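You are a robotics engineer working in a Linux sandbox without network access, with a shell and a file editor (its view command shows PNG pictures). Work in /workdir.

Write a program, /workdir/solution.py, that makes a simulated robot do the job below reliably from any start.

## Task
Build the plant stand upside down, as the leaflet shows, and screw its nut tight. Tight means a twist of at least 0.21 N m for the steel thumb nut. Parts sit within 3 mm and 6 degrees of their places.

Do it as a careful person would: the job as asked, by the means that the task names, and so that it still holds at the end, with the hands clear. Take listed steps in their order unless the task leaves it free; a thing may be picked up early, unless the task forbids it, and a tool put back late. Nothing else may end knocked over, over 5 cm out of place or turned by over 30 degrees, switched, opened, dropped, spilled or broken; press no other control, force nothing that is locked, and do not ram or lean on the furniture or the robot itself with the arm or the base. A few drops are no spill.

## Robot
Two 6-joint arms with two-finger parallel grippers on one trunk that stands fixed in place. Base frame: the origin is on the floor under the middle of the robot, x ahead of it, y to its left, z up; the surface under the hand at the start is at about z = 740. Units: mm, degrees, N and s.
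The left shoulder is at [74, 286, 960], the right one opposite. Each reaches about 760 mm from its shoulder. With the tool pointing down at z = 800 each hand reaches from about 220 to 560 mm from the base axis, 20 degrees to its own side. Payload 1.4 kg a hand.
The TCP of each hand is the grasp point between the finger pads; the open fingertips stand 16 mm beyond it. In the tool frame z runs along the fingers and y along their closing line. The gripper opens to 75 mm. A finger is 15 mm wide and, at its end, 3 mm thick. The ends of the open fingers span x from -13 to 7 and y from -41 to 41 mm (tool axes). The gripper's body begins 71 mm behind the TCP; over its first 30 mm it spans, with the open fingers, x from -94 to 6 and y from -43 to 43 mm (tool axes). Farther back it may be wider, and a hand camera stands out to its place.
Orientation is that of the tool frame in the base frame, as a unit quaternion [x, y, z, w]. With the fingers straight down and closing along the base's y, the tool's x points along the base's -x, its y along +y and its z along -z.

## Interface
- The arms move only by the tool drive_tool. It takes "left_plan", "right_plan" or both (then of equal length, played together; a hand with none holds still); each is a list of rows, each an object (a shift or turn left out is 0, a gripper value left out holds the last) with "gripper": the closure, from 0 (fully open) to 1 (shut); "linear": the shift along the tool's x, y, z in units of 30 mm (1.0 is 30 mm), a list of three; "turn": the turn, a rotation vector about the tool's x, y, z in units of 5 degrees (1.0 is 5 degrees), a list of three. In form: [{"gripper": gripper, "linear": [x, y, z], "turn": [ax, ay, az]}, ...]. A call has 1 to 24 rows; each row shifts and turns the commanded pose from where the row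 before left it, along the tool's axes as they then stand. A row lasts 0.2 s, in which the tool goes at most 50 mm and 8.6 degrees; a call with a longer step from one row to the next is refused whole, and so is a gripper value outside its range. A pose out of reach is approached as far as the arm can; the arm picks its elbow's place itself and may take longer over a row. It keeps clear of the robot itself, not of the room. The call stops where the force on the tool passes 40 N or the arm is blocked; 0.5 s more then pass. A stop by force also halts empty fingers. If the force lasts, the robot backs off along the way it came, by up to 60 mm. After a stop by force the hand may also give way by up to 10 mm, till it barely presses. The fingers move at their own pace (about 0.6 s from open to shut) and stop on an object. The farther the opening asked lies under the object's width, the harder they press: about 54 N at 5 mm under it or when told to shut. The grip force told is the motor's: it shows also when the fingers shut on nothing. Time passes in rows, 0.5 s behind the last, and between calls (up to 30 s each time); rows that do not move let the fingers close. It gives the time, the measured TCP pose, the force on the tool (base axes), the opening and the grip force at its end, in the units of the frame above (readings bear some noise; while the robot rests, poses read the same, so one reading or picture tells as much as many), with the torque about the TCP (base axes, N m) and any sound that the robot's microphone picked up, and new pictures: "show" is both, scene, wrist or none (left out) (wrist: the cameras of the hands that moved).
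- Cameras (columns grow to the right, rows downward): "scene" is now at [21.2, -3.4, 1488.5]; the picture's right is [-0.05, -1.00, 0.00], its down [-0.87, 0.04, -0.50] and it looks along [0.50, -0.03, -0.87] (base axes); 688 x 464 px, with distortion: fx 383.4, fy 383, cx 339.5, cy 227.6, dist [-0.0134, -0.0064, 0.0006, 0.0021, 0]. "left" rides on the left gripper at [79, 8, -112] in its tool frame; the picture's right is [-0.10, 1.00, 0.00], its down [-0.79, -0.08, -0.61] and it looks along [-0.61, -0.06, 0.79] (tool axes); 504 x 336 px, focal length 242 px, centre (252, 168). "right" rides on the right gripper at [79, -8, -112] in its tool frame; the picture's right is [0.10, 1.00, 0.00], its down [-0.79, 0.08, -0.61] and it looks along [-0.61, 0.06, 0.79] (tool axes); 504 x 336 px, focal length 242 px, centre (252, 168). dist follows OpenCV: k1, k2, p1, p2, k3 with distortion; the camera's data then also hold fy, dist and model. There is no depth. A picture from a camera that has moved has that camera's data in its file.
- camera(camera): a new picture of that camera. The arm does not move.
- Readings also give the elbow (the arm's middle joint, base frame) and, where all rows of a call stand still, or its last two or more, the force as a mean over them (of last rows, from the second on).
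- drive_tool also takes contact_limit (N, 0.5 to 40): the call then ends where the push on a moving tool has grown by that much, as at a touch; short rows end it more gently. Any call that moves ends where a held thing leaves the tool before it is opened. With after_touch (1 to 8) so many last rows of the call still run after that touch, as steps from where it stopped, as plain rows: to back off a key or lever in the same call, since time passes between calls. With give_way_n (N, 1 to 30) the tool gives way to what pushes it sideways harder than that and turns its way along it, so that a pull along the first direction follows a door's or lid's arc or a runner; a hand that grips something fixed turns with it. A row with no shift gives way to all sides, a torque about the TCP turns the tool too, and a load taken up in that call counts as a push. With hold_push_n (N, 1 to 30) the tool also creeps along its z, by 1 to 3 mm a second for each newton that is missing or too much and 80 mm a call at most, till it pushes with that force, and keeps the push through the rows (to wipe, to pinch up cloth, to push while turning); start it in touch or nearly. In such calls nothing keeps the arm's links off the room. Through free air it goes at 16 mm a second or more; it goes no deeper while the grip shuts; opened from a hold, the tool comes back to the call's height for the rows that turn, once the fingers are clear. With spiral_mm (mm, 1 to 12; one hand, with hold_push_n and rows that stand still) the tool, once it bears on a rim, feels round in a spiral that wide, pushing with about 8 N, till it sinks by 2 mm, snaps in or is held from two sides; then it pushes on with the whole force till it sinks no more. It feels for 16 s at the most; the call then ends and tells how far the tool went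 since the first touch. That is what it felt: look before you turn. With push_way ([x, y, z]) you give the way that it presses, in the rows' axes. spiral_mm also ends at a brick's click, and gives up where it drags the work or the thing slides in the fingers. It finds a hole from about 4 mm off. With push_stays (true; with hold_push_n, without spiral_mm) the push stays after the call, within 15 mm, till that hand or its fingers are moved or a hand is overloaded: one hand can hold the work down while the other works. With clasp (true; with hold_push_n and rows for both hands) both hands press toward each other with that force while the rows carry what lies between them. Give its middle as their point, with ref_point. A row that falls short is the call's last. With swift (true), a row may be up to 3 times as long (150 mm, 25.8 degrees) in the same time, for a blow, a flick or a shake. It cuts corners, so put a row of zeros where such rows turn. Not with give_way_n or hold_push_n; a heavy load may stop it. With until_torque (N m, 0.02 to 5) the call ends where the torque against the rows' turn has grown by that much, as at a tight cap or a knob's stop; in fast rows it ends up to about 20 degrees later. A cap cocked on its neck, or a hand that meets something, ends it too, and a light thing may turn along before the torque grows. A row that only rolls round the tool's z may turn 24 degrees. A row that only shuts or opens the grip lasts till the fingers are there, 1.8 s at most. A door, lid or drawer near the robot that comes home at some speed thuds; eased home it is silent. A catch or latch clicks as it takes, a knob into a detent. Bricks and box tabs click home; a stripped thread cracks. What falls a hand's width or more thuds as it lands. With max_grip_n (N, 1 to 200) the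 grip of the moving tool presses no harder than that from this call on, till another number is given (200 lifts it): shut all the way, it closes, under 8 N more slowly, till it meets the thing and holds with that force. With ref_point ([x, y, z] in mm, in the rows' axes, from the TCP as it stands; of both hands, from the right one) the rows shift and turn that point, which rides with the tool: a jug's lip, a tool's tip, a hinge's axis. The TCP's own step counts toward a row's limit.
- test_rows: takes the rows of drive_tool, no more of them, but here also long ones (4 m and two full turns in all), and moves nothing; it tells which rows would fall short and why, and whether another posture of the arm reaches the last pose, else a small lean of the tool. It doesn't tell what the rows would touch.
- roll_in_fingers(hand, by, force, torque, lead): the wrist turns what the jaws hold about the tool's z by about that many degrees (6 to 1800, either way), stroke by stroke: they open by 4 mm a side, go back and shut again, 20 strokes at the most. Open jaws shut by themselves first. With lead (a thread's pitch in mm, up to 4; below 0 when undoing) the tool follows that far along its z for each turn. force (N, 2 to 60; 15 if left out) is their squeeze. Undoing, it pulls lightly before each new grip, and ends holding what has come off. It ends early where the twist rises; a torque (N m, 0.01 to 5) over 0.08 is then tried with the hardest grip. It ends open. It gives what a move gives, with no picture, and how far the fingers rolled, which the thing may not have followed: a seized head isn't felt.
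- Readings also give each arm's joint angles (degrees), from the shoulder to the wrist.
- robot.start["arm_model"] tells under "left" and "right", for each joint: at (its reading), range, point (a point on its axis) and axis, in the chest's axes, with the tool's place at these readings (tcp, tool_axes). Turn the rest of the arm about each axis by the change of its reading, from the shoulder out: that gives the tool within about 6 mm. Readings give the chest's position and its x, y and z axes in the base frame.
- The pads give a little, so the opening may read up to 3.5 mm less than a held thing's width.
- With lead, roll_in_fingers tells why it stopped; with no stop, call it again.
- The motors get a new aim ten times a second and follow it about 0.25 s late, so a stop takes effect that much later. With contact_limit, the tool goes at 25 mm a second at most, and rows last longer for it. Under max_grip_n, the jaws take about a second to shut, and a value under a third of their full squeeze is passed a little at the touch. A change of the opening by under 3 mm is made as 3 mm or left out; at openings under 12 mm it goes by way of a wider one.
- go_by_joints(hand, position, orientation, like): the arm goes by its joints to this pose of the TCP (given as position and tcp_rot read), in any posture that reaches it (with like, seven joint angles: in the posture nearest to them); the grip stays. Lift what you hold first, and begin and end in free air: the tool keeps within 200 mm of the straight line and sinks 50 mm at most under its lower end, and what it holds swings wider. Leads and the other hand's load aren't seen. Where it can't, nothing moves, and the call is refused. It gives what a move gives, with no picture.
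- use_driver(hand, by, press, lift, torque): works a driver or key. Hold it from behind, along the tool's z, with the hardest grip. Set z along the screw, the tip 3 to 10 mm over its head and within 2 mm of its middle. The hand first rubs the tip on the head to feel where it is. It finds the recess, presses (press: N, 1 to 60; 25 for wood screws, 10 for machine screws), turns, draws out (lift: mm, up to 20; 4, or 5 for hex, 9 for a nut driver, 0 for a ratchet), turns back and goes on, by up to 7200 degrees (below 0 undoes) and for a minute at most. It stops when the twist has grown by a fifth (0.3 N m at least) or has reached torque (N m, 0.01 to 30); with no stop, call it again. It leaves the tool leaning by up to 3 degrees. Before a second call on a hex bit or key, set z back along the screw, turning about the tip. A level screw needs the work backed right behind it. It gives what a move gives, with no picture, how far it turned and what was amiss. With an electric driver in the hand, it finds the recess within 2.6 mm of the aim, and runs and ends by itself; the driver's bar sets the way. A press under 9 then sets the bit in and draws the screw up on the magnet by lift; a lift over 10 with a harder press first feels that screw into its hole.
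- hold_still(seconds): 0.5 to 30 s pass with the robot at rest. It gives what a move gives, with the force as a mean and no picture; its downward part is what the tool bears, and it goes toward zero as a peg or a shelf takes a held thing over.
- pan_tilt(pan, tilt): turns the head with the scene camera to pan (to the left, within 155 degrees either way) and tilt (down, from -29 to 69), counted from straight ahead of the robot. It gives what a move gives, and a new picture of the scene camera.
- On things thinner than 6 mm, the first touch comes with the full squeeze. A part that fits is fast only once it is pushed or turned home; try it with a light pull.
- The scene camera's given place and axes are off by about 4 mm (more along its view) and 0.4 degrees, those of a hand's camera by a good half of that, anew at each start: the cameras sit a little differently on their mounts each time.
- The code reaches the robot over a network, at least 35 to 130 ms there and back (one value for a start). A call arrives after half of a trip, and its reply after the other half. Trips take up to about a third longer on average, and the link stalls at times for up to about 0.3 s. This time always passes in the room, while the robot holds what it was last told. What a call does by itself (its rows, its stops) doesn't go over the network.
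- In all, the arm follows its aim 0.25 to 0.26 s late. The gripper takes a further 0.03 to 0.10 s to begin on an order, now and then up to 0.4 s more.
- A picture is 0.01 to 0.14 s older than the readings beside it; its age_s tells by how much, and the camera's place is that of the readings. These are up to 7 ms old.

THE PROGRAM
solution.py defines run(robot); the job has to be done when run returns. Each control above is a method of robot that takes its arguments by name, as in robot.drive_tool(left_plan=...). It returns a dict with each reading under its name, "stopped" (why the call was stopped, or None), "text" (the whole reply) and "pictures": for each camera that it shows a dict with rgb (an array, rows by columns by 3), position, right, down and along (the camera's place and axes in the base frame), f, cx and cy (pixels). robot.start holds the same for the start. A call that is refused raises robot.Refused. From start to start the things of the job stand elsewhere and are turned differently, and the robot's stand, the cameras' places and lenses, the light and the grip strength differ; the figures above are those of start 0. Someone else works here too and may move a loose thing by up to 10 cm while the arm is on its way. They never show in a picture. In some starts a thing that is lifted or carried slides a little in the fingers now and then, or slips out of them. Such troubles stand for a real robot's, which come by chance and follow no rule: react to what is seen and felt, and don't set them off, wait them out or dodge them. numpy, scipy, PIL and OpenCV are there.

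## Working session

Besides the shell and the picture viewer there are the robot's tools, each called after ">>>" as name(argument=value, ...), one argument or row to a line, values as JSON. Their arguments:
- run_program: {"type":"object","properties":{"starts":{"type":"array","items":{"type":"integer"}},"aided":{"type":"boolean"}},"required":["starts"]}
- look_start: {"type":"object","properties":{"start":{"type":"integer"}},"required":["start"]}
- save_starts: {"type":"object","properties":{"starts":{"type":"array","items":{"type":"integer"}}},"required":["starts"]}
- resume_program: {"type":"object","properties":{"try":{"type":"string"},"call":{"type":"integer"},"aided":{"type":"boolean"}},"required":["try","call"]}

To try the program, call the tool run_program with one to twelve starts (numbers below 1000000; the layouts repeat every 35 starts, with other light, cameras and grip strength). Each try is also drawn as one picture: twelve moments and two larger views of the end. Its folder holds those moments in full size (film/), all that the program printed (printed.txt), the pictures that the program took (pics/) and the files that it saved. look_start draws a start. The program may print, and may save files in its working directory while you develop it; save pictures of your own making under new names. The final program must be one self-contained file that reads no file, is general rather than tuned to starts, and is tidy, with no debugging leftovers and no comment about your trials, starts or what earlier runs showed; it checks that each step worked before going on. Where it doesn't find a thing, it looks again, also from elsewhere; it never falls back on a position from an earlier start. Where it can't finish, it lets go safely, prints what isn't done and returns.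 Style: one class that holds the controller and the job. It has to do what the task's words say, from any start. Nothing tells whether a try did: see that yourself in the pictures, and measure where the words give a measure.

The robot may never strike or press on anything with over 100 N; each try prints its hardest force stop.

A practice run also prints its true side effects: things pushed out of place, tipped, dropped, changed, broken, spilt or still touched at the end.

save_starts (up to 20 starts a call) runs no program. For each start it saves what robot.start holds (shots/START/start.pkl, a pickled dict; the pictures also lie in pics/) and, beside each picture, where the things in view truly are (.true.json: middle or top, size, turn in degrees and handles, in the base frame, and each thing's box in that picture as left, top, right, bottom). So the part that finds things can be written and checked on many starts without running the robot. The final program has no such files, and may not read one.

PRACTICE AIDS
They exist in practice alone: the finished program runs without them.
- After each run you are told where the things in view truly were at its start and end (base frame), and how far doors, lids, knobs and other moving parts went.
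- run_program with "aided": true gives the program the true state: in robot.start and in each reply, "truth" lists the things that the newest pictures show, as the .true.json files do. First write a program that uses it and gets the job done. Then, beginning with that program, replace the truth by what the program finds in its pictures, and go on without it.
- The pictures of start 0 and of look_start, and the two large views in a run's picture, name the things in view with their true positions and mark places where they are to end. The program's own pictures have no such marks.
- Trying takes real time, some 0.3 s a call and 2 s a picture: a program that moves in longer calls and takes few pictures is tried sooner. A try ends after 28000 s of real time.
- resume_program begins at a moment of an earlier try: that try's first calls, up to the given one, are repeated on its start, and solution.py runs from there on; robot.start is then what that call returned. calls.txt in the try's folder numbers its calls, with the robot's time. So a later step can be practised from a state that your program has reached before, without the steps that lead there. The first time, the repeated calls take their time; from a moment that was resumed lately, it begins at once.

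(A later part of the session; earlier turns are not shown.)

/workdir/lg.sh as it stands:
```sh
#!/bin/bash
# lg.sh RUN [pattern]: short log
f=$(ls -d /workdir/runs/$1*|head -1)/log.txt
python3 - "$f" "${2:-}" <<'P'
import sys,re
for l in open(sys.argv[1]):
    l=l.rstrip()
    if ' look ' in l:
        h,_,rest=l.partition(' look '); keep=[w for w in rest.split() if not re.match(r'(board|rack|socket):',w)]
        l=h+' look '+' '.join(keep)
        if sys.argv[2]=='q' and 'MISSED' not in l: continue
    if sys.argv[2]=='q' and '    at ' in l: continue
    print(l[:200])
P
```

>>> run_program(
  starts=[109,75,76,78,79,70,82,90,92,98,101,102],
)

```text
start 109: the program ran to its end; ended at 299 s after 203 calls; force stops 0; side effects: none; picture: runs/032_start109/film.png
truly, at the start (base frame, mm): round stand top middle [425.0, 80.0, 839.0], turned -90.0 degrees; maple cleat middle [264.0, 267.0, 761.0], turned -180.0 degrees; turned pillar middle [347.0, 347.0, 775.0], turned 10.0 degrees; curved walnut leg middle [409.0, -90.0, 810.0], turned 0.0 degrees; curved walnut leg middle [409.0, -146.0, 810.0], turned 0.0 degrees; curved walnut leg middle [409.0, -202.0, 810.0], turned 0.0 degrees; curved walnut leg middle [409.0, -258.0, 810.0], turned 0.0 degrees; brass leg plate middle [533.0, 266.0, 758.0], turned -85.0 degrees; steel thumb nut middle [397.0, 496.0, 748.0], turned -96.0 degrees; plant stand board middle [385.0, 80.0, 746.0], turned -90.0 degrees; pillar holder middle [465.0, 370.0, 763.0], turned -90.0 degrees; leg holder middle [384.0, -174.0, 768.0], turned -90.0 degrees; plant stand leaflet middle [685.0, 55.0, 873.0], turned -89.0 degrees
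truly, at the end (base frame, mm): round stand top middle [313.0, 69.0, 839.0], turned -97.0 degrees; maple cleat middle [312.0, 69.0, 777.0], turned -97.0 degrees; turned pillar middle [313.0, 69.0, 834.0], turned 83.0 degrees; curved walnut leg middle [378.0, 61.0, 904.0], turned -7.0 degrees; curved walnut leg middle [322.0, 134.0, 904.0], turned 83.0 degrees; curved walnut leg middle [409.0, -202.0, 810.0], turned 0.0 degrees; curved walnut leg middle [409.0, -258.0, 810.0], turned 0.0 degrees; brass leg plate middle [533.0, 266.0, 758.0], turned -85.0 degrees; steel thumb nut middle [397.0, 496.0, 748.0], turned -96.0 degrees; leg holder middle [384.0, -174.0, 768.0], turned -90.0 degrees
lution.py", line 1423, in route
    nodes = np.r_[ends, stops[self.clearance(hand, stops, points, solids) > margin]]
                              ~~~~~~~~~~~~~~^^^^^^^^^^^^^^^^^^^^^^^^^^^^^
  File "solution.py", line 1398, in clearance
    result = distance(apply(frames[6], points).reshape(-1, 3), solids, 40).reshape(len(q), -1).min(1)
             ~~~~~~~~~~~~~~~~~~~~~~~~~~~~~~~~~~~~~~~~~~~~~~~~~~~~~~~~~~~~~~~~~~~~~^^^^^^^^^^^^
ValueError: cannot reshape array of size 0 into shape (0,newaxis)

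fitted ['cleat', 'pillar', 'leg1', 'leg2'] real 446s cpu 58s

start 75: the program ran to its end; ended at 773 s after 439 calls; force stops 0; side effects: none; picture: runs/032_start75/film.png
truly, at the start (base frame, mm): round stand top middle [525.0, 80.0, 839.0], turned -90.0 degrees; maple cleat middle [399.0, 293.0, 761.0], turned 29.0 degrees; turned pillar middle [598.0, 449.0, 815.0], turned 134.0 degrees; curved walnut leg middle [509.0, -90.0, 810.0], turned 0.0 degrees; curved walnut leg middle [509.0, -146.0, 810.0], turned 0.0 degrees; curved walnut leg middle [509.0, -202.0, 810.0], turned 0.0 degrees; curved walnut leg middle [509.0, -258.0, 810.0], turned 0.0 degrees; brass leg plate middle [605.0, 246.0, 758.0], turned -56.0 degrees; steel thumb nut middle [510.0, 496.0, 748.0], turned -80.0 degrees; plant stand board middle [485.0, 80.0, 746.0], turned -90.0 degrees; pillar holder middle [565.0, 370.0, 763.0], turned -90.0 degrees; leg holder middle [484.0, -174.0, 768.0], turned -90.0 degrees
truly, at the end (base frame, mm): round stand top middle [371.0, 23.0, 839.0], turned 103.0 degrees; maple cleat middle [372.0, 23.0, 777.0], turned 103.0 degrees; turned pillar middle [372.0, 23.0, 833.0], turned -78.0 degrees; curved walnut leg middle [385.0, -40.0, 904.0], turned -78.0 degrees; curved walnut leg middle [309.0, 10.0, 904.0], turned -168.0 degrees; curved walnut leg middle [435.0, 37.0, 904.0], turned 12.0 degrees; curved walnut leg middle [358.0, 87.0, 904.0], turned 102.0 degrees; brass leg plate middle [371.0, 24.0, 903.0], turned -139.0 degrees; steel thumb nut middle [510.0, 496.0, 748.0], turned -80.0 degrees; pillar holder middle [565.0, 370.0, 763.0], turned -90.0 degrees; plant stand board middle [485.0, 80.0, 746.0],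 turned -90.0 degrees; leg holder middle [484.0, -174.0, 768.0], turned -90.0 degrees
Traceback (most recent call last):
  File "solution.py", line 2221, in run
    try: MAIN(b)
         ~~~~^^^
  File "solution.py", line 2225, in MAIN
    def MAIN(b): b.build()
                 ~~~~~~~^^
  File "solution.py", line 2042, in build
    self.add(name)
    ~~~~~~~~^^^^^^
  File "solution.py", line 2031, in add
    raise RuntimeError(f'the {name} is not fitted')
RuntimeError: the nut is not fitted

fitted ['cleat', 'pillar', 'leg1', 'leg2', 'leg3', 'leg4', 'plate'] real 1116s cpu 274s

start 76: the program ran to its end; ended at 881 s after 601 calls; force stops 0; side effects: none; picture: runs/032_start76/film.png
truly, at the start (base frame, mm): round stand top middle [428.0, 40.0, 839.0], turned -90.0 degrees; maple cleat middle [289.0, 216.0, 761.0], turned -114.0 degrees; turned pillar middle [456.0, 553.0, 763.0], turned 60.0 degrees; curved walnut leg middle [411.0, -129.0, 810.0], turned 0.0 degrees; curved walnut leg middle [410.0, -185.0, 810.0], turned 0.0 degrees; curved walnut leg middle [410.0, -241.0, 810.0], turned 0.0 degrees; curved walnut leg middle [409.0, -297.0, 810.0], turned 0.0 degrees; brass leg plate middle [498.0, 219.0, 758.0], turned 63.0 degrees; steel thumb nut middle [264.0, 382.0, 760.0], turned -124.0 degrees; pillar holder middle [470.0, 330.0, 763.0], turned -90.0 degrees; plant stand board middle [388.0, 41.0, 746.0], turned -90.0 degrees; leg holder middle [385.0, -213.0, 768.0], turned -90.0 degrees; plant stand leaflet middle [689.0, 116.0, 873.0], turned -89.0 degrees
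truly, at the end (base frame, mm): round stand top middle [296.0, 30.0, 839.0], turned 60.0 degrees; maple cleat middle [296.0, 30.0, 777.0], turned 60.0 degrees; turned pillar middle [296.0, 30.0, 833.0], turned 58.0 degrees; curved walnut leg middle [241.0, 64.0, 904.0], turned 148.0 degrees; curved walnut leg middle [262.0, -25.0, 904.0], turned -122.0 degrees; curved walnut leg middle [351.0, -4.0, 904.0], turned -32.0 degrees; curved walnut leg middle [330.0, 85.0, 904.0], turned 58.0 degrees; brass leg plate middle [296.0, 30.0, 903.0], turned -41.0 degrees; steel thumb nut middle [296.0, 30.0, 917.0], turned -99.0 degrees; pillar holder middle [470.0, 330.0, 763.0], turned -90.0 degrees; leg holder middle [385.0, -213.0, 768.0], turned -90.0 degrees
fitted ['cleat', 'pillar', 'leg1', 'leg2', 'leg3', 'leg4', 'plate', 'nut'] real 1391s cpu 85s

start 78: the program ran to its end; ended at 887 s after 676 calls; force stops 0; side effects: none; picture: runs/032_start78/film.png
truly, at the start (base frame, mm): round stand top middle [475.0, -20.0, 839.0], turned -90.0 degrees; maple cleat middle [331.0, 53.0, 761.0], turned -68.0 degrees; turned pillar middle [444.0, 390.0, 769.0], turned 45.0 degrees; curved walnut leg middle [459.0, -190.0, 810.0], turned 0.0 degrees; curved walnut leg middle [459.0, -246.0, 810.0], turned 0.0 degrees; curved walnut leg middle [459.0, -302.0, 810.0], turned 0.0 degrees; curved walnut leg middle [459.0, -358.0, 810.0], turned 0.0 degrees; brass leg plate middle [541.0, 133.0, 758.0], turned 80.0 degrees; steel thumb nut middle [553.0, 357.0, 760.0], turned 43.0 degrees; plant stand board middle [435.0, -20.0, 746.0], turned -90.0 degrees; leg holder middle [434.0, -274.0, 768.0], turned -90.0 degrees; pillar holder middle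 [515.0, 270.0, 763.0], turned -90.0 degrees
truly, at the end (base frame, mm): round stand top middle [363.0, -2.0, 839.0], turned 52.0 degrees; maple cleat middle [363.0, -3.0, 777.0], turned 52.0 degrees; turned pillar middle [363.0, -3.0, 833.0], turned -40.0 degrees; curved walnut leg middle [321.0, -52.0, 904.0], turned -130.0 degrees; curved walnut leg middle [313.0, 39.0, 904.0], turned 140.0 degrees; curved walnut leg middle [404.0, 47.0, 904.0], turned 50.0 degrees; curved walnut leg middle [412.0, -44.0, 904.0], turned -40.0 degrees; brass leg plate middle [363.0, -2.0, 903.0], turned 42.0 degrees; steel thumb nut middle [363.0, -2.0, 917.0], turned -98.0 degrees; leg holder middle [434.0, -274.0, 768.0], turned -90.0 degrees; pillar holder middle [515.0, 270.0, 763.0], turned -90.0 degrees
fitted ['cleat', 'pillar', 'leg1', 'leg2', 'leg3', 'leg4', 'plate', 'nut'] real 1423s cpu 82s

start 79: the program ran to its end; ended at 161 s after 100 calls; force stops 0; side effects: none; picture: runs/032_start79/film.png
truly, at the start (base frame, mm): round stand top middle [530.0, 42.0, 839.0], turned -89.0 degrees; maple cleat middle [370.0, 214.0, 761.0], turned -163.0 degrees; turned pillar middle [693.0, 370.0, 764.0], turned -84.0 degrees; curved walnut leg middle [517.0, -128.0, 810.0], turned 1.0 degrees; curved walnut leg middle [517.0, -184.0, 810.0], turned 1.0 degrees; curved walnut leg middle [518.0, -240.0, 810.0], turned 1.0 degrees; curved walnut leg middle [519.0, -296.0, 810.0], turned 1.0 degrees; brass leg plate middle [618.0, 181.0, 758.0], turned -13.0 degrees; steel thumb nut middle [396.0, 284.0, 760.0], turned -103.0 degrees; leg holder middle [493.0, -212.0, 768.0], turned -89.0 degrees; pillar holder middle [565.0, 333.0, 763.0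], turned -89.0 degrees
truly, at the end (base frame, mm): round stand top middle [400.0, 28.0, 839.0], turned -105.0 degrees; maple cleat middle [401.0, 29.0, 777.0], turned -105.0 degrees; turned pillar middle [693.0, 370.0, 764.0], turned -84.0 degrees; curved walnut leg middle [517.0, -128.0, 810.0], turned 1.0 degrees; curved walnut leg middle [517.0, -184.0, 810.0], turned 1.0 degrees; curved walnut leg middle [518.0, -240.0, 810.0], turned 1.0 degrees; curved walnut leg middle [519.0, -296.0, 810.0], turned 1.0 degrees; brass leg plate middle [618.0, 181.0, 758.0], turned -13.0 degrees; steel thumb nut middle [396.0, 284.0, 760.0], turned -103.0 degrees; pillar holder middle [565.0, 333.0, 763.0], turned -89.0 degrees; plant stand leaflet middle [780.0, 70.0, 873.0], turned -89.0 degrees; plant stand board middle [490.0, 42.0, 746.0], turned -89.0 degrees; leg holder middle [493.0, -212.0, 768.0], turned -89.0 degrees
Traceback (most recent call last):
  File "solution.py", line 2221, in run
    try: MAIN(b)
         ~~~~^^^
  File "solution.py", line 2225, in MAIN
    def MAIN(b): b.build()
                 ~~~~~~~^^
  File "solution.py", line 2042, in build
    self.add(name)
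    ~~~~~~~~^^^^^^
  File "solution.py", line 2031, in add
    raise RuntimeError(f'the {name} is not fitted')
RuntimeError: the pillar is not fitted

fitted ['cleat'] real 198s cpu 39s

start 70: the program ran to its end; ended at 448 s after 323 calls; force stops 0; side effects: stand leg4 is still touched; picture: runs/032_start70/film.png
truly, at the start (base frame, mm): round stand top middle [475.0, -70.0, 839.0], turned -90.0 degrees; maple cleat middle [290.0, -24.0, 761.0], turned -125.0 degrees; turned pillar middle [392.0, 184.0, 815.0], turned 80.0 degrees; curved walnut leg middle [459.0, -240.0, 810.0], turned 0.0 degrees; curved walnut leg middle [459.0, -296.0, 810.0], turned 0.0 degrees; curved walnut leg middle [459.0, -352.0, 810.0], turned 0.0 degrees; curved walnut leg middle [459.0, -408.0, 810.0], turned 0.0 degrees; brass leg plate middle [538.0, 86.0, 758.0], turned -5.0 degrees; steel thumb nut middle [360.0, 305.0, 760.0], turned -73.0 degrees; plant stand board middle [435.0, -70.0, 746.0], turned -90.0 degrees; leg holder middle [434.0, -324.0, 768.0], turned -90.0 degrees; pillar holder middle [515.0, 220.0, 763.0], turned -90.0 degrees
truly, at the end (base frame, mm): round stand top middle [357.0, -5.0, 839.0], turned 47.0 degrees; maple cleat middle [357.0, -5.0, 777.0], turned -132.0 degrees; turned pillar middle [357.0, -5.0, 833.0], turned -131.0 degrees; curved walnut leg middle [309.0, 38.0, 904.0], turned 139.0 degrees; curved walnut leg middle [314.0, -53.0, 904.0], turned -131.0 degrees; curved walnut leg middle [400.0, 44.0, 904.0], turned 49.0 degrees; curved walnut leg middle [458.0, -408.0, 858.0], turned 0.0 degrees; brass leg plate middle [538.0, 86.0, 758.0], turned -5.0 degrees; steel thumb nut middle [360.0,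 305.0, 760.0], turned -72.0 degrees; leg holder middle [434.0, -324.0, 768.0], turned -90.0 degrees; plant stand board middle [435.0, -70.0, 746.0], turned -90.0 degrees; pillar holder middle [515.0, 220.0, 763.0], turned -90.0 degrees
Traceback (most recent call last):
  File "solution.py", line 2221, in run
    try: MAIN(b)
         ~~~~^^^
  File "solution.py", line 2225, in MAIN
    def MAIN(b): b.build()
                 ~~~~~~~^^
  File "solution.py", line 2042, in build
    self.add(name)
    ~~~~~~~~^^^^^^
  File "solution.py", line 2031, in add
    raise RuntimeError(f'the {name} is not fitted')
RuntimeError: the leg4 is not fitted

fitted ['cleat', 'pillar', 'leg1', 'leg2', 'leg3'] real 651s cpu 69s

start 82: the program ran to its end; ended at 199 s after 112 calls; force stops 0; side effects: none; picture: runs/032_start82/film.png
truly, at the start (base frame, mm): round stand top middle [525.0, 30.0, 839.0], turned -90.0 degrees; maple cleat middle [359.0, 234.0, 761.0], turned -1.0 degrees; turned pillar middle [585.0, 200.0, 775.0], turned 87.0 degrees; curved walnut leg middle [509.0, -140.0, 810.0], turned 0.0 degrees; curved walnut leg middle [509.0, -196.0, 810.0], turned 0.0 degrees; curved walnut leg middle [509.0, -252.0, 810.0], turned 0.0 degrees; curved walnut leg middle [509.0, -308.0, 810.0], turned 0.0 degrees; brass leg plate middle [630.0, 193.0, 758.0], turned 66.0 degrees; steel thumb nut middle [502.0, 418.0, 760.0], turned 40.0 degrees; leg holder middle [484.0, -224.0, 768.0], turned -90.0 degrees; pillar holder middle [565.0, 320.0, 763.0], turned -90.0 degrees
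truly, at the end (base frame, mm): round stand top middle [397.0, 21.0, 839.0], turned -106.0 degrees; maple cleat middle [396.0, 20.0, 777.0], turned 74.0 degrees; turned pillar middle [585.0, 200.0, 775.0], turned 87.0 degrees; curved walnut leg middle [509.0, -140.0, 810.0], turned 0.0 degrees; curved walnut leg middle [509.0, -196.0, 810.0], turned 0.0 degrees; curved walnut leg middle [509.0, -252.0, 810.0], turned 0.0 degrees; curved walnut leg middle [509.0, -308.0, 810.0], turned 0.0 degrees; brass leg plate middle [630.0, 193.0, 758.0], turned 66.0 degrees; steel thumb nut middle [502.0, 418.0, 760.0], turned 40.0 degrees; pillar holder middle [565.0, 320.0, 763.0], turned -90.0 degrees; plant stand board middle [485.0, 30.0, 746.0], turned -90.0 degrees; plant stand leaflet middle [787.0, 12.0, 873.0], turned -92.0 degrees; leg holder middle [484.0, -224.0, 768.0], turned -90.0 degrees
Traceback (most recent call last):
  File "solution.py", line 2221, in run
    try: MAIN(b)
         ~~~~^^^
  File "solution.py", line 2225, in MAIN
    def MAIN(b): b.build()
                 ~~~~~~~^^
  File "solution.py", line 2042, in build
    self.add(name)
    ~~~~~~~~^^^^^^
  File "solution.py", line 2031, in add
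    raise RuntimeError(f'the {name} is not fitted')
RuntimeError: the pillar is not fitted

fitted ['cleat'] real 306s cpu 73s

start 90: the program ran to its end; ended at 1011 s after 740 calls; force stops 0; side effects: none; picture: runs/032_start90/film.png
truly, at the start (base frame, mm): round stand top middle [429.0, -37.0, 839.0], turned -89.0 degrees; maple cleat middle [258.0, 11.0, 761.0], turned -115.0 degrees; turned pillar middle [332.0, 197.0, 775.0], turned 96.0 degrees; curved walnut leg middle [415.0, -207.0, 810.0], turned 1.0 degrees; curved walnut leg middle [415.0, -263.0, 810.0], turned 1.0 degrees; curved walnut leg middle [416.0, -319.0, 810.0], turned 1.0 degrees; curved walnut leg middle [417.0, -375.0, 810.0], turned 1.0 degrees; brass leg plate middle [522.0, 136.0, 758.0], turned 34.0 degrees; steel thumb nut middle [486.0, 331.0, 760.0], turned 20.0 degrees; leg holder middle [391.0, -291.0, 768.0], turned -89.0 degrees; plant stand board middle [389.0, -37.0, 746.0], turned -89.0 degrees; pillar holder middle [465.0, 254.0, 763.0], turned -89.0 degrees; plant stand leaflet middle [677.0, -42.0, 873.0], turned -90.0 degrees
truly, at the end (base frame, mm): round stand top middle [333.0, 4.0, 839.0], turned 101.0 degrees; maple cleat middle [334.0, 4.0, 777.0], turned 100.0 degrees; turned pillar middle [334.0, 4.0, 833.0], turned 8.0 degrees; curved walnut leg middle [343.0, -60.0, 904.0], turned -82.0 degrees; curved walnut leg middle [270.0, -5.0, 904.0], turned -172.0 degrees; curved walnut leg middle [398.0, 14.0, 904.0], turned 8.0 degrees; curved walnut leg middle [325.0, 68.0, 904.0], turned 98.0 degrees; brass leg plate middle [334.0, 4.0, 903.0], turned -14.0 degrees; steel thumb nut middle [333.0, 4.0, 917.0], turned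 -103.0 degrees; leg holder middle [391.0, -291.0, 768.0], turned -89.0 degrees; pillar holder middle [466.0, 254.0, 763.0], turned -89.0 degrees
fitted ['cleat', 'pillar', 'leg1', 'leg2', 'leg3', 'leg4', 'plate', 'nut'] real 1665s cpu 96s

start 92: the program ran to its end; ended at 754 s after 431 calls; force stops 0; side effects: none; picture: runs/032_start92/film.png
truly, at the start (base frame, mm): round stand top middle [525.0, 30.0, 839.0], turned -90.0 degrees; maple cleat middle [374.0, 86.0, 761.0], turned -76.0 degrees; turned pillar middle [542.0, 382.0, 815.0], turned -108.0 degrees; curved walnut leg middle [509.0, -140.0, 810.0], turned 0.0 degrees; curved walnut leg middle [509.0, -196.0, 810.0], turned 0.0 degrees; curved walnut leg middle [509.0, -252.0, 810.0], turned 0.0 degrees; curved walnut leg middle [509.0, -308.0, 810.0], turned 0.0 degrees; brass leg plate middle [614.0, 190.0, 758.0], turned 129.0 degrees; steel thumb nut middle [432.0, 443.0, 752.0], turned 108.0 degrees; plant stand board middle [485.0, 30.0, 746.0], turned -90.0 degrees; leg holder middle [484.0, -224.0, 768.0], turned -90.0 degrees; pillar holder middle [565.0, 320.0, 763.0], turned -90.0 degrees
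truly, at the end (base frame, mm): round stand top middle [376.0, -8.0, 839.0], turned 122.0 degrees; maple cleat middle [376.0, -8.0, 777.0], turned 122.0 degrees; turned pillar middle [376.0, -8.0, 833.0], turned 31.0 degrees; curved walnut leg middle [409.0, -63.0, 904.0], turned -59.0 degrees; curved walnut leg middle [320.0, -41.0, 904.0], turned -149.0 degrees; curved walnut leg middle [431.0, 26.0, 904.0], turned 31.0 degrees; curved walnut leg middle [342.0, 48.0, 904.0], turned 121.0 degrees; brass leg plate middle [376.0, -9.0, 903.0], turned 69.0 degrees; steel thumb nut middle [431.0, 443.0, 752.0], turned 105.0 degrees; pillar holder middle [565.0, 320.0, 763.0], turned -90.0 degrees; plant stand board middle [485.0, 30.0, 746.0], turned -90.0 degrees; leg holder middle [484.0, -224.0, 768.0], turned -90.0 degrees
Traceback (most recent call last):
  File "solution.py", line 2221, in run
    try: MAIN(b)
         ~~~~^^^
  File "solution.py", line 2225, in MAIN
    def MAIN(b): b.build()
                 ~~~~~~~^^
  File "solution.py", line 2042, in build
    self.add(name)
    ~~~~~~~~^^^^^^
  File "solution.py", line 2031, in add
    raise RuntimeError(f'the {name} is not fitted')
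RuntimeError: the nut is not fitted

fitted ['cleat', 'pillar', 'leg1', 'leg2', 'leg3', 'leg4', 'plate'] real 1073s cpu 250s

start 98: the program ran to its end; ended at 1048 s after 678 calls; force stops 0; side effects: none; picture: runs/032_start98/film.png
truly, at the start (base frame, mm): round stand top middle [351.0, -43.0, 839.0], turned 68.0 degrees; maple cleat middle [353.0, 166.0, 761.0], turned -174.0 degrees; turned pillar middle [447.0, 260.0, 815.0], turned 89.0 degrees; curved walnut leg middle [459.0, -213.0, 810.0], turned 0.0 degrees; curved walnut leg middle [459.0, -269.0, 810.0], turned 0.0 degrees; curved walnut leg middle [459.0, -325.0, 810.0], turned 0.0 degrees; curved walnut leg middle [459.0, -381.0, 810.0], turned 0.0 degrees; brass leg plate middle [512.0, 12.0, 758.0], turned -175.0 degrees; steel thumb nut middle [363.0, 271.0, 760.0], turned -123.0 degrees; leg holder middle [434.0, -297.0, 768.0], turned -90.0 degrees; plant stand board middle [436.0, -43.0, 746.0], turned -90.0 degrees; pillar holder middle [518.0, 246.0, 763.0], turned -90.0 degrees
truly, at the end (base frame, mm): round stand top middle [354.0, 5.0, 839.0], turned -83.0 degrees; maple cleat middle [355.0, 5.0, 777.0], turned -83.0 degrees; turned pillar middle [355.0, 5.0, 833.0], turned 5.0 degrees; curved walnut leg middle [360.0, -59.0, 904.0], turned -85.0 degrees; curved walnut leg middle [290.0, 0.0, 904.0], turned -175.0 degrees; curved walnut leg middle [419.0, 11.0, 904.0], turned 5.0 degrees; curved walnut leg middle [349.0, 70.0, 904.0], turned 95.0 degrees; brass leg plate middle [354.0, 5.0, 903.0], turned 96.0 degrees; steel thumb nut middle [354.0, 5.0, 917.0], turned -40.0 degrees; leg holder middle [434.0, -297.0, 768.0], turned -90.0 degrees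; pillar holder middle [518.0, 247.0, 763.0], turned -90.0 degrees
fitted ['cleat', 'pillar', 'leg1', 'leg2', 'leg3', 'leg4', 'plate', 'nut'] real 1638s cpu 118s

start 101: the program ran to its end; ended at 85 s after 51 calls; force stops 0; side effects: stand cleat is still touched; picture: runs/032_start101/film.png
truly, at the start (base frame, mm): round stand top middle [475.0, -20.0, 839.0], turned -90.0 degrees; maple cleat middle [333.0, 189.0, 761.0], turned -149.0 degrees; curved walnut leg middle [459.0, -190.0, 810.0], turned 0.0 degrees; curved walnut leg middle [459.0, -246.0, 810.0], turned 0.0 degrees; curved walnut leg middle [459.0, -302.0, 810.0], turned 0.0 degrees; curved walnut leg middle [459.0, -358.0, 810.0], turned 0.0 degrees; brass leg plate middle [555.0, 129.0, 758.0], turned -40.0 degrees; steel thumb nut middle [432.0, 401.0, 748.0], turned 151.0 degrees; plant stand board middle [435.0, -20.0, 746.0], turned -90.0 degrees; leg holder middle [434.0, -274.0, 768.0], turned -90.0 degrees; pillar holder middle [515.0, 270.0, 763.0], turned -90.0 degrees
truly, at the end (base frame, mm): round stand top middle [363.0, -9.0, 839.0], turned -123.0 degrees; maple cleat middle [334.0, 189.0, 809.0], turned -149.0 degrees; turned pillar middle [579.0, 243.0, 815.0], turned -3.0 degrees; curved walnut leg middle [459.0, -190.0, 810.0], turned 0.0 degrees; curved walnut leg middle [459.0, -246.0, 810.0], turned 0.0 degrees; curved walnut leg middle [459.0, -302.0, 810.0], turned 0.0 degrees; brass leg plate middle [555.0, 129.0, 758.0], turned -40.0 degrees; steel thumb nut middle [432.0, 401.0, 748.0], turned 151.0 degrees; pillar holder middle [515.0, 270.0, 763.0], turned -90.0 degrees; plant stand board middle [435.0, -20.0, 746.0], turned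 -90.0 degrees; leg holder middle [434.0, -274.0, 768.0], turned -90.0 degrees; plant stand leaflet middle [730.0, -63.0, 873.0], turned -94.0 degrees
Traceback (most recent call last):
  File "solution.py", line 2221, in run
    try: MAIN(b)
         ~~~~^^^
  File "solution.py", line 2225, in MAIN
    def MAIN(b): b.build()
                 ~~~~~~~^^
  File "solution.py", line 2042, in build
    self.add(name)
    ~~~~~~~~^^^^^^
  File "solution.py", line 2031, in add
    raise RuntimeError(f'the {name} is not fitted')
RuntimeError: the cleat is not fitted

fitted [] real 107s cpu 17s

start 102: the program ran to its end; ended at 265 s after 140 calls; force stops 0; side effects: none; picture: runs/032_start102/film.png
truly, at the start (base frame, mm): round stand top middle [272.0, -401.0, 839.0], turned -136.0 degrees; maple cleat middle [204.0, -226.0, 761.0], turned -41.0 degrees; turned pillar middle [434.0, -11.0, 815.0], turned 86.0 degrees; curved walnut leg middle [138.0, -507.0, 810.0], turned -46.0 degrees; curved walnut leg middle [98.0, -545.0, 810.0], turned -46.0 degrees; curved walnut leg middle [57.0, -584.0, 810.0], turned -46.0 degrees; curved walnut leg middle [17.0, -623.0, 810.0], turned -46.0 degrees; brass leg plate middle [446.0, -320.0, 758.0], turned -25.0 degrees; steel thumb nut middle [507.0, -96.0, 760.0], turned -68.0 degrees; leg holder middle [60.0, -546.0, 768.0], turned -136.0 degrees; pillar holder middle [510.0, -230.0, 763.0], turned -136.0 degrees; plant stand board middle [245.0, -372.0, 746.0], turned -136.0 degrees; plant stand leaflet middle [474.0, -568.0, 873.0], turned -134.0 degrees
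truly, at the end (base frame, mm): round stand top middle [272.0, -401.0, 839.0], turned -136.0 degrees; maple cleat middle [351.0, -232.0, 761.0], turned 0.0 degrees; turned pillar middle [434.0, -11.0, 815.0], turned 86.0 degrees; curved walnut leg middle [138.0, -507.0, 810.0], turned -46.0 degrees; curved walnut leg middle [98.0, -545.0, 810.0], turned -46.0 degrees; curved walnut leg middle [57.0, -584.0, 810.0], turned -46.0 degrees; curved walnut leg middle [17.0, -623.0, 810.0], turned -46.0 degrees; brass leg plate middle [446.0, -320.0, 758.0], turned -25.0 degrees; steel thumb nut middle [507.0, -96.0, 760.0], turned -68.0 degrees; pillar holder middle [510.0, -230.0, 763.0], turned -136.0 degrees; plant stand board middle [245.0, -372.0, 746.0], turned -136.0 degrees; plant stand leaflet middle [474.0, -568.0, 873.0], turned -134.0 degrees; leg holder middle [60.0, -546.0, 768.0], turned -136.0 degrees
Traceback (most recent call last):
  File "solution.py", line 2221, in run
    try: MAIN(b)
         ~~~~^^^
  File "solution.py", line 2225, in MAIN
    def MAIN(b): b.build()
                 ~~~~~~~^^
  File "solution.py", line 2042, in build
    self.add(name)
    ~~~~~~~~^^^^^^
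  File "solution.py", line 2031, in add
    raise RuntimeError(f'the {name} is not fitted')
RuntimeError: the cleat is not fitted

fitted [] real 394s cpu 90s
```

```bash
cd /workdir; L(){ echo "=== $1"; ./lg.sh 032_start$1 q | grep -v "MARK\|nut at\|stroke\|^  File\|^    \|Traceback" | tail -n $2 | cut -c1-170; }; L 109 8; L 75 9; L 92 9; L 79 12; L 82 12; L 70 8; L 101 8; L 102 22
```

```text
=== 109
[203 289s] TRAVEL FAILED left [259.2 536.9 927.8]
[203 289s] TRAVEL FAILED left [348.3 432.6 976.8]
[203 289s] TRAVEL FAILED left [235.1 334.5 923.8]
[203 289s] TRAVEL FAILED left [272.2 345.7 931.4]
[203 289s] TRAVEL FAILED left [233.  363.4 897.7]
[203 289s] TRAVEL FAILED left [298.3 324.5 951.1]
ValueError: cannot reshape array of size 0 into shape (0,newaxis)
[203 289s] END ['cleat', 'pillar', 'leg1', 'leg2']
=== 75
[427 638s] find nut True [511.8 488.9 739.8] yaw 9 tilt 18 nut:0.87/52/0
[429 659s] find nut True [512. 489. 740.] yaw 10 tilt 18 nut:0.86/53/0
[431 680s] find nut True [511.6 488.8 739.9] yaw 8 tilt 18 nut:0.86/53/0
[433 704s] find nut True [512.  488.8 738.7] yaw 10 tilt 17 nut:0.87/43/0
[435 728s] find nut True [512.  488.7 738.1] yaw 10 tilt 16 nut:0.85/44/0
[437 750s] find nut True [512.  488.5 738.5] yaw 10 tilt 16 nut:0.86/50/0
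[439 773s] find nut True [512.3 488.6 738. ] yaw 11 tilt 17 nut:0.86/47/1
RuntimeError: the nut is not fitted
[439 773s] END ['cleat', 'pillar', 'leg1', 'leg2', 'leg3', 'leg4', 'plate']
=== 92
[414 730s]  took False gap 55.8
[419 738s] find nut False
[423 743s] find nut False
[427 749s] find nut False
[429 752s] look left doubt 0.5 top:0.49/41/1 WIDE-top:0.49/39/0 MISSED nut
[429 752s] find nut True [437.6 441.6 743.3] yaw 9 tilt 35 nut:0.84/48/0
[431 754s] find nut True [437.  442.1 745.7] yaw 12 tilt 35 nut:0.87/60/0
RuntimeError: the nut is not fitted
[431 754s] END ['cleat', 'pillar', 'leg1', 'leg2', 'leg3', 'leg4', 'plate']
=== 79
[82 130s] find pillar True [633.9 366.4 763.6] yaw -20 tilt 90 pillar:0.76/384/0
[84 133s] find pillar True [634.  366.6 763.4] yaw 15 tilt 90 pillar:0.75/388/0
[86 137s] find pillar True [633.9 366.5 763.7] yaw 18 tilt 90 pillar:0.75/390/0
[88 140s] find pillar True [634.  366.7 763.3] yaw 21 tilt 90 pillar:0.74/390/0
[90 144s] find pillar True [634.  366.5 763.5] yaw 50 tilt 90 pillar:0.74/387/0
[92 147s] find pillar True [634.  366.7 763.1] yaw -34 tilt 90 pillar:0.75/386/0
[94 150s] find pillar True [634.1 366.6 763.5] yaw -30 tilt 90 pillar:0.74/387/0
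[96 154s] find pillar True [634.1 366.6 763.5] yaw -55 tilt 90 pillar:0.75/386/0
[98 158s] find pillar True [634.2 366.8 763.1] yaw 29 tilt 90 pillar:0.75/390/0
[100 161s] find pillar True [634.1 367.  762.6] yaw 9 tilt 90 pillar:0.75/390/0
RuntimeError: the pillar is not fitted
[100 161s] END ['cleat']
=== 82
[104 169s] look left doubt 0.5 plate:0.32/119/2 WIDE-plate:0.32/117/1 MISSED plate
[104 169s] find pillar True [589.4 264.  771.3] yaw -3 tilt 86 pillar:0.86/333/0
[106 177s] look left doubt 0.5 plate:0.30/120/1 WIDE-plate:0.30/118/0 MISSED plate
[106 177s] find pillar True [589.5 263.9 771.5] yaw -3 tilt 86 pillar:0.85/334/0
[108 184s] look left doubt 0.5 plate:0.32/119/2 WIDE-plate:0.33/117/0 MISSED plate
[108 184s] find pillar True [589.4 263.9 771.5] yaw -3 tilt 86 pillar:0.85/338/0
[110 191s] look left doubt 0.5 plate:0.30/119/3 WIDE-plate:0.30/114/1 MISSED plate
[110 191s] find pillar True [589.5 263.9 771.4] yaw -3 tilt 86 pillar:0.86/339/0
[112 198s] look left doubt 0.5 plate:0.31/119/2 WIDE-plate:0.34/116/7 MISSED plate
[112 198s] find pillar True [589.5 263.8 771.4] yaw -3 tilt 86 pillar:0.87/339/0
RuntimeError: the pillar is not fitted
[112 198s] END ['cleat']
=== 70
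[299 414s] take top right lean 10 [  0.    1.7 167. ]
[306 424s]  took True gap 6.8 [ 1.5 -0.   3.   0.1  0.3  0. ]
[315 436s]  stand at [358.5  -8.7 752.5] -132
[315 436s] take leg4 right lean 18 [19.9  0.  36.3]
[321 446s]  took True gap 13.3 [-0.6 -0.   0.5 -0.   0.1  0. ]
[323 448s] SLID leg4 right [ 2.1  0.1  5.6  0.1 10.4 -0.3]
RuntimeError: the leg4 is not fitted
[323 448s] END ['cleat', 'pillar', 'leg1', 'leg2', 'leg3']
=== 101
[42 74s]  stand at [363.7  -8.7 751.8] 58
[42 74s] take cleat left lean 30 [ 5.   0.  21.4]
[45 78s] look left doubt 0.5 top:0.65/195/0 cleat:0.96/255/2 MISSED pillar
[47 80s] look left doubt 0.5 top:0.64/164/0 cleat:0.95/266/2 MISSED pillar
[49 83s]  took True gap 43.5 [ 0.8  0.   1.6 -0.   0.3 -0. ]
[51 85s] look left doubt 0.5 top:0.64/220/1 cleat:0.87/235/2 MISSED pillar
RuntimeError: the cleat is not fitted
[51 85s] END []
=== 102
[100 186s] move part cleat [ 377.1 -136.6  803.1] -> [ 342.8 -235.3  751.8] [0. 0. 1.]
[102 203s] look right doubt 0.4 top:0.51/125/1 WIDE-top:0.52/125/1 cleat:0.85/250/1 pillar:0.84/72/0 plate:0.88/56/1 nut:0.01/64/0 WIDE-nut:0.01/64/0 MISSED nut
[108 211s] look right doubt 0.4 top:0.52/130/1 WIDE-top:0.52/131/2 cleat:0.97/230/1 pillar:0.84/74/0 plate:0.86/31/0 nut:0.01/63/0 WIDE-nut:0.01/63/0 MISSED nut
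[111 214s] look right doubt 0.4 top:0.54/139/2 WIDE-top:0.54/140/0 pillar:0.82/96/0 plate:0.82/37/0 nut:0.01/62/0 WIDE-nut:0.01/62/0 MISSED nut
[111 214s] find cleat True [ 343.1 -236.2  752.4] yaw -0 tilt 0 cleat:0.97/193/0
[111 214s] take cleat right lean 5 [12.9  0.  19.7]
[114 218s] look right doubt 0.4 top:0.54/134/1 WIDE-top:0.54/133/1 cleat:0.97/226/0 pillar:0.83/72/1 plate:0.82/20/0 nut:0.01/63/0 WIDE-nut:0.01/63/0 MISSED nut
[116 220s] look right doubt 0.4 top:0.50/111/0 WIDE-top:0.50/111/0 cleat:0.93/266/1 pillar:0.77/43/1 nut:0.01/71/0 WIDE-nut:0.01/71/0 MISSED nut
[118 222s]  took True gap 43.2 [ 1.4 -0.   0.4  0.   0.1 -0. ]
[120 224s] look right doubt 0.4 top:0.52/138/2 WIDE-top:0.53/140/2 cleat:0.85/249/0 pillar:0.82/70/2 plate:0.88/49/0 nut:0.01/63/0 WIDE-nut:0.01/63/0 MISSED nut
[120 224s] move part cleat [ 343.1 -236.8  800.3] -> [ 342.8 -235.3  751.8] [0. 0. 1.]
[122 242s] look right doubt 0.4 top:0.51/131/5 WIDE-top:0.51/133/2 cleat:0.85/247/0 pillar:0.82/69/2 plate:0.87/49/1 nut:0.01/64/0 WIDE-nut:0.01/64/0 MISSED nut
[128 249s] look right doubt 0.4 top:0.52/130/0 WIDE-top:0.52/130/1 cleat:0.97/229/1 pillar:0.82/78/0 plate:0.85/31/0 nut:0.01/63/0 WIDE-nut:0.01/63/0 MISSED nut
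[131 252s] look right doubt 0.4 top:0.51/135/1 WIDE-top:0.51/137/1 pillar:0.81/96/0 plate:0.84/35/0 nut:0.01/62/0 WIDE-nut:0.01/62/0 MISSED nut
[131 252s] find cleat True [ 343.1 -234.2  752.5] yaw 0 tilt 0 cleat:0.97/195/0
[131 252s] take cleat right lean 5 [12.9  0.  19.7]
[134 257s] look right doubt 0.4 top:0.53/128/0 WIDE-top:0.53/128/1 cleat:0.97/226/0 pillar:0.84/84/1 plate:0.82/22/0 nut:0.01/63/0 WIDE-nut:0.01/63/0 MISSED nut
[136 258s] look right doubt 0.3 top:0.52/103/2 WIDE-top:0.52/104/0 cleat:0.93/268/1 pillar:0.80/43/0 nut:0.01/72/0 WIDE-nut:0.01/72/0 MISSED nut
[139 262s]  took True gap 43.5 [ 0.2 -0.   1.7  0.   0.2 -0. ]
   [140] drive_tool: stopped in row 7 (right hand): the held thing left the tool; the commanded pose is now the measured one
RuntimeError: the cleat is not fitted
[140 264s] END []
```

```bash
cd /workdir; grep -H "SLID\|enter .* False\|left the tool\|thud\|took False\|TRAVEL FAILED\|fall short\|out of reach" runs/032*/log.txt | sed 's/runs.032_start//; s/.log.txt//' | cut -c1-150
```

```text
102:[42 80s] SLID cleat right [ -1.6   0.1   3.   -1.3 -14.3  -0.2]
102:   [82] drive_tool: stopped in row 7 (right hand): the held thing left the tool; the commanded pose is now the measured one
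102:   [140] drive_tool: stopped in row 7 (right hand): the held thing left the tool; the commanded pose is now the measured one
109:   [185] drive_tool: left hand out of reach, approached as far as the arm can: row 21 (row 21: the arm can't take that pose from this posture; sho
109:[185 257s] TRAVEL FAILED left [184.3 109.6 979.4]
109:[185 257s] TRAVEL FAILED left [ 185.8  193.4 1022.6]
109:[185 257s] TRAVEL FAILED left [ 237.3  234.6 1027.4]
109:[185 257s] TRAVEL FAILED left [189.3 108.2 988.4]
109:[187 264s] SLID leg2 right [-1.7 -0.  -0.4 -0.1 -1.7  0.1]
109:[200 289s] TRAVEL FAILED left [218.4 118.4 894.8]
109:[200 289s] TRAVEL FAILED left [209.7  52.1 894.8]
109:[200 289s] TRAVEL FAILED left [216.6  98.5 898.9]
109:[200 289s] TRAVEL FAILED left [328.9 119.8 925.8]
109:[200 289s] TRAVEL FAILED left [ 222.5  515.6 1010. ]
109:[201 289s] TRAVEL FAILED left [209.4  91.3 894.8]
109:[201 289s] TRAVEL FAILED left [335.4 205.3 867.4]
109:[201 289s] TRAVEL FAILED left [141.3  97.9 952.6]
109:[201 289s] TRAVEL FAILED left [262.9 116.7 918.4]
109:[201 289s] TRAVEL FAILED left [ 222.5  515.6 1010. ]
109:[202 289s] TRAVEL FAILED left [276.3  14.3 918.4]
109:[202 289s] TRAVEL FAILED left [151.5 135.9 952.6]
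109:[202 289s] TRAVEL FAILED left [331.3 205.8 867.3]
109:[202 289s] TRAVEL FAILED left [315.7 243.4 956.7]
109:[202 289s] TRAVEL FAILED left [ 222.5  515.6 1010. ]
109:[203 289s] TRAVEL FAILED left [305.6  54.  931.8]
109:[203 289s] TRAVEL FAILED left [178.7  51.8 920.5]
109:[203 289s] TRAVEL FAILED left [237.  247.3 936.3]
109:[203 289s] TRAVEL FAILED left [ 322.4  172.4 1001. ]
109:[203 289s] TRAVEL FAILED left [314.8 508.  965.5]
109:[203 289s] TRAVEL FAILED left [242.  501.8 925.7]
109:[203 289s] TRAVEL FAILED left [259.2 536.9 927.8]
109:[203 289s] TRAVEL FAILED left [348.3 432.6 976.8]
109:[203 289s] TRAVEL FAILED left [235.1 334.5 923.8]
109:[203 289s] TRAVEL FAILED left [272.2 345.7 931.4]
109:[203 289s] TRAVEL FAILED left [233.  363.4 897.7]
109:[203 289s] TRAVEL FAILED left [298.3 324.5 951.1]
70:[323 448s] SLID leg4 right [ 2.1  0.1  5.6  0.1 10.4 -0.3]
75:[75 121s] SLID pillar left [ 2.2  0.   3.9  0.  -3.5  0.2]
75:[145 204s] SLID leg1 right [ 1.5 -0.3  0.8  0.7  9.3  0.1]
75:[150 216s] SLID leg1 left [-1.6  0.7 -0.5 -1.  -7.4 -1. ]
75:[153 218s] SLID leg1 right [ 4.5 -0.7 13.1  1.6  6.9  1.2]
75:[154 218s] SLID leg1 left [ -2.6   0.4 -12.1  -1.   -5.1  -0.6]
75:[336 455s] SLID leg4 right [ 1.4  0.2 13.6 -0.1 -1.9 -0.4]
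75:[342 471s] TRAVEL FAILED left [222.9  40.1 971.1]
76:[179 248s] SLID leg2 right [ 3.6  0.3  7.3  0.1  4.1 -0.3]
90:   [205] test_rows: right hand would fall short: row 4 (row 4: the arm would meet the other arm; short by 11.0 mm and 0.0 degrees; no clear posture
90:[246 344s] SLID leg3 right [ 2.  -0.2  1.2 -0.4 -0.7  0.7]
90:[285 391s] enter leg3 False
90:[290 394s] SLID leg3 right [ 0.4 -0.2 -2.4 -0.  -1.5  0.3]
90:[323 432s] enter leg3 False
90:[384 519s] SLID leg4 right [ 4.8 -0.   1.8 -0.5 -0.4  0.8]
90:[441 589s] SLID plate left [-1.5 -0.3  2.5  0.6  0.3 -0.2]
90:[442 589s] SLID plate right [ 1.5  0.  -2.4 -0.4 -0.1  0. ]
92:[138 201s] SLID leg1 right [-1.9  0.3  1.7  0.1 -1.1  0.2]
92:[144 211s] SLID leg1 right [-0.8  0.   0.1 -0.  -1.1  0.1]
92:[292 411s] SLID leg4 right [ 3.1  0.1  4.5 -0.2 12.3 -0.6]
92:[302 432s] SLID leg4 right [ 3.4 -0.2 11.9 -0.3  4.9  0.5]
92:[400 681s]  took False gap 21.8 
92:[414 730s]  took False gap 55.8 
98:[169 267s] SLID leg1 right [ 2.8 -0.2  6.3  0.1  2.3 -0.1]
98:[224 333s] SLID leg2 right [ 3.9 -0.2  0.2  0.3  5.8 -0.5]
98:[228 343s] SLID leg2 right [-1.9  0.2 -1.8 -0.1  4.7 -0.1]
98:[233 352s] SLID leg2 right [ 1.1 -0.2 -0.4  0.6  1.2  1.1]
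98:[274 410s] SLID leg3 right [-0.4 -0.2 -1.3 -0.1 -1.5  0.3]
98:[278 422s] SLID leg3 right [-0.6 -0.   0.8  0.1 -0.1 -0. ]
98:[279 425s] TRAVEL FAILED left [197.7  18.6 971.2]
98:[279 425s] TRAVEL FAILED left [193.5  22.1 961. ]
98:[281 434s] SLID leg3 right [ 1.6  0.1  1.4  0.3  3.7 -0.4]
98:[287 445s] SLID leg3 right [ 2.  -0.   0.5  0.3  4.5 -0.4]
98:[293 457s] SLID leg3 right [ 1.3 -0.2  1.8  0.3  4.2  0.2]
98:[297 468s] enter leg3 False
98:[300 471s] SLID leg3 right [ 0.3  0.3 -1.3 -0.2 -0.2 -0.6]
98:[305 481s] SLID leg3 right [2.4 0.  0.3 0.2 3.1 0.2]
98:[364 565s] TRAVEL FAILED left [198.   15.3 971.3]
```

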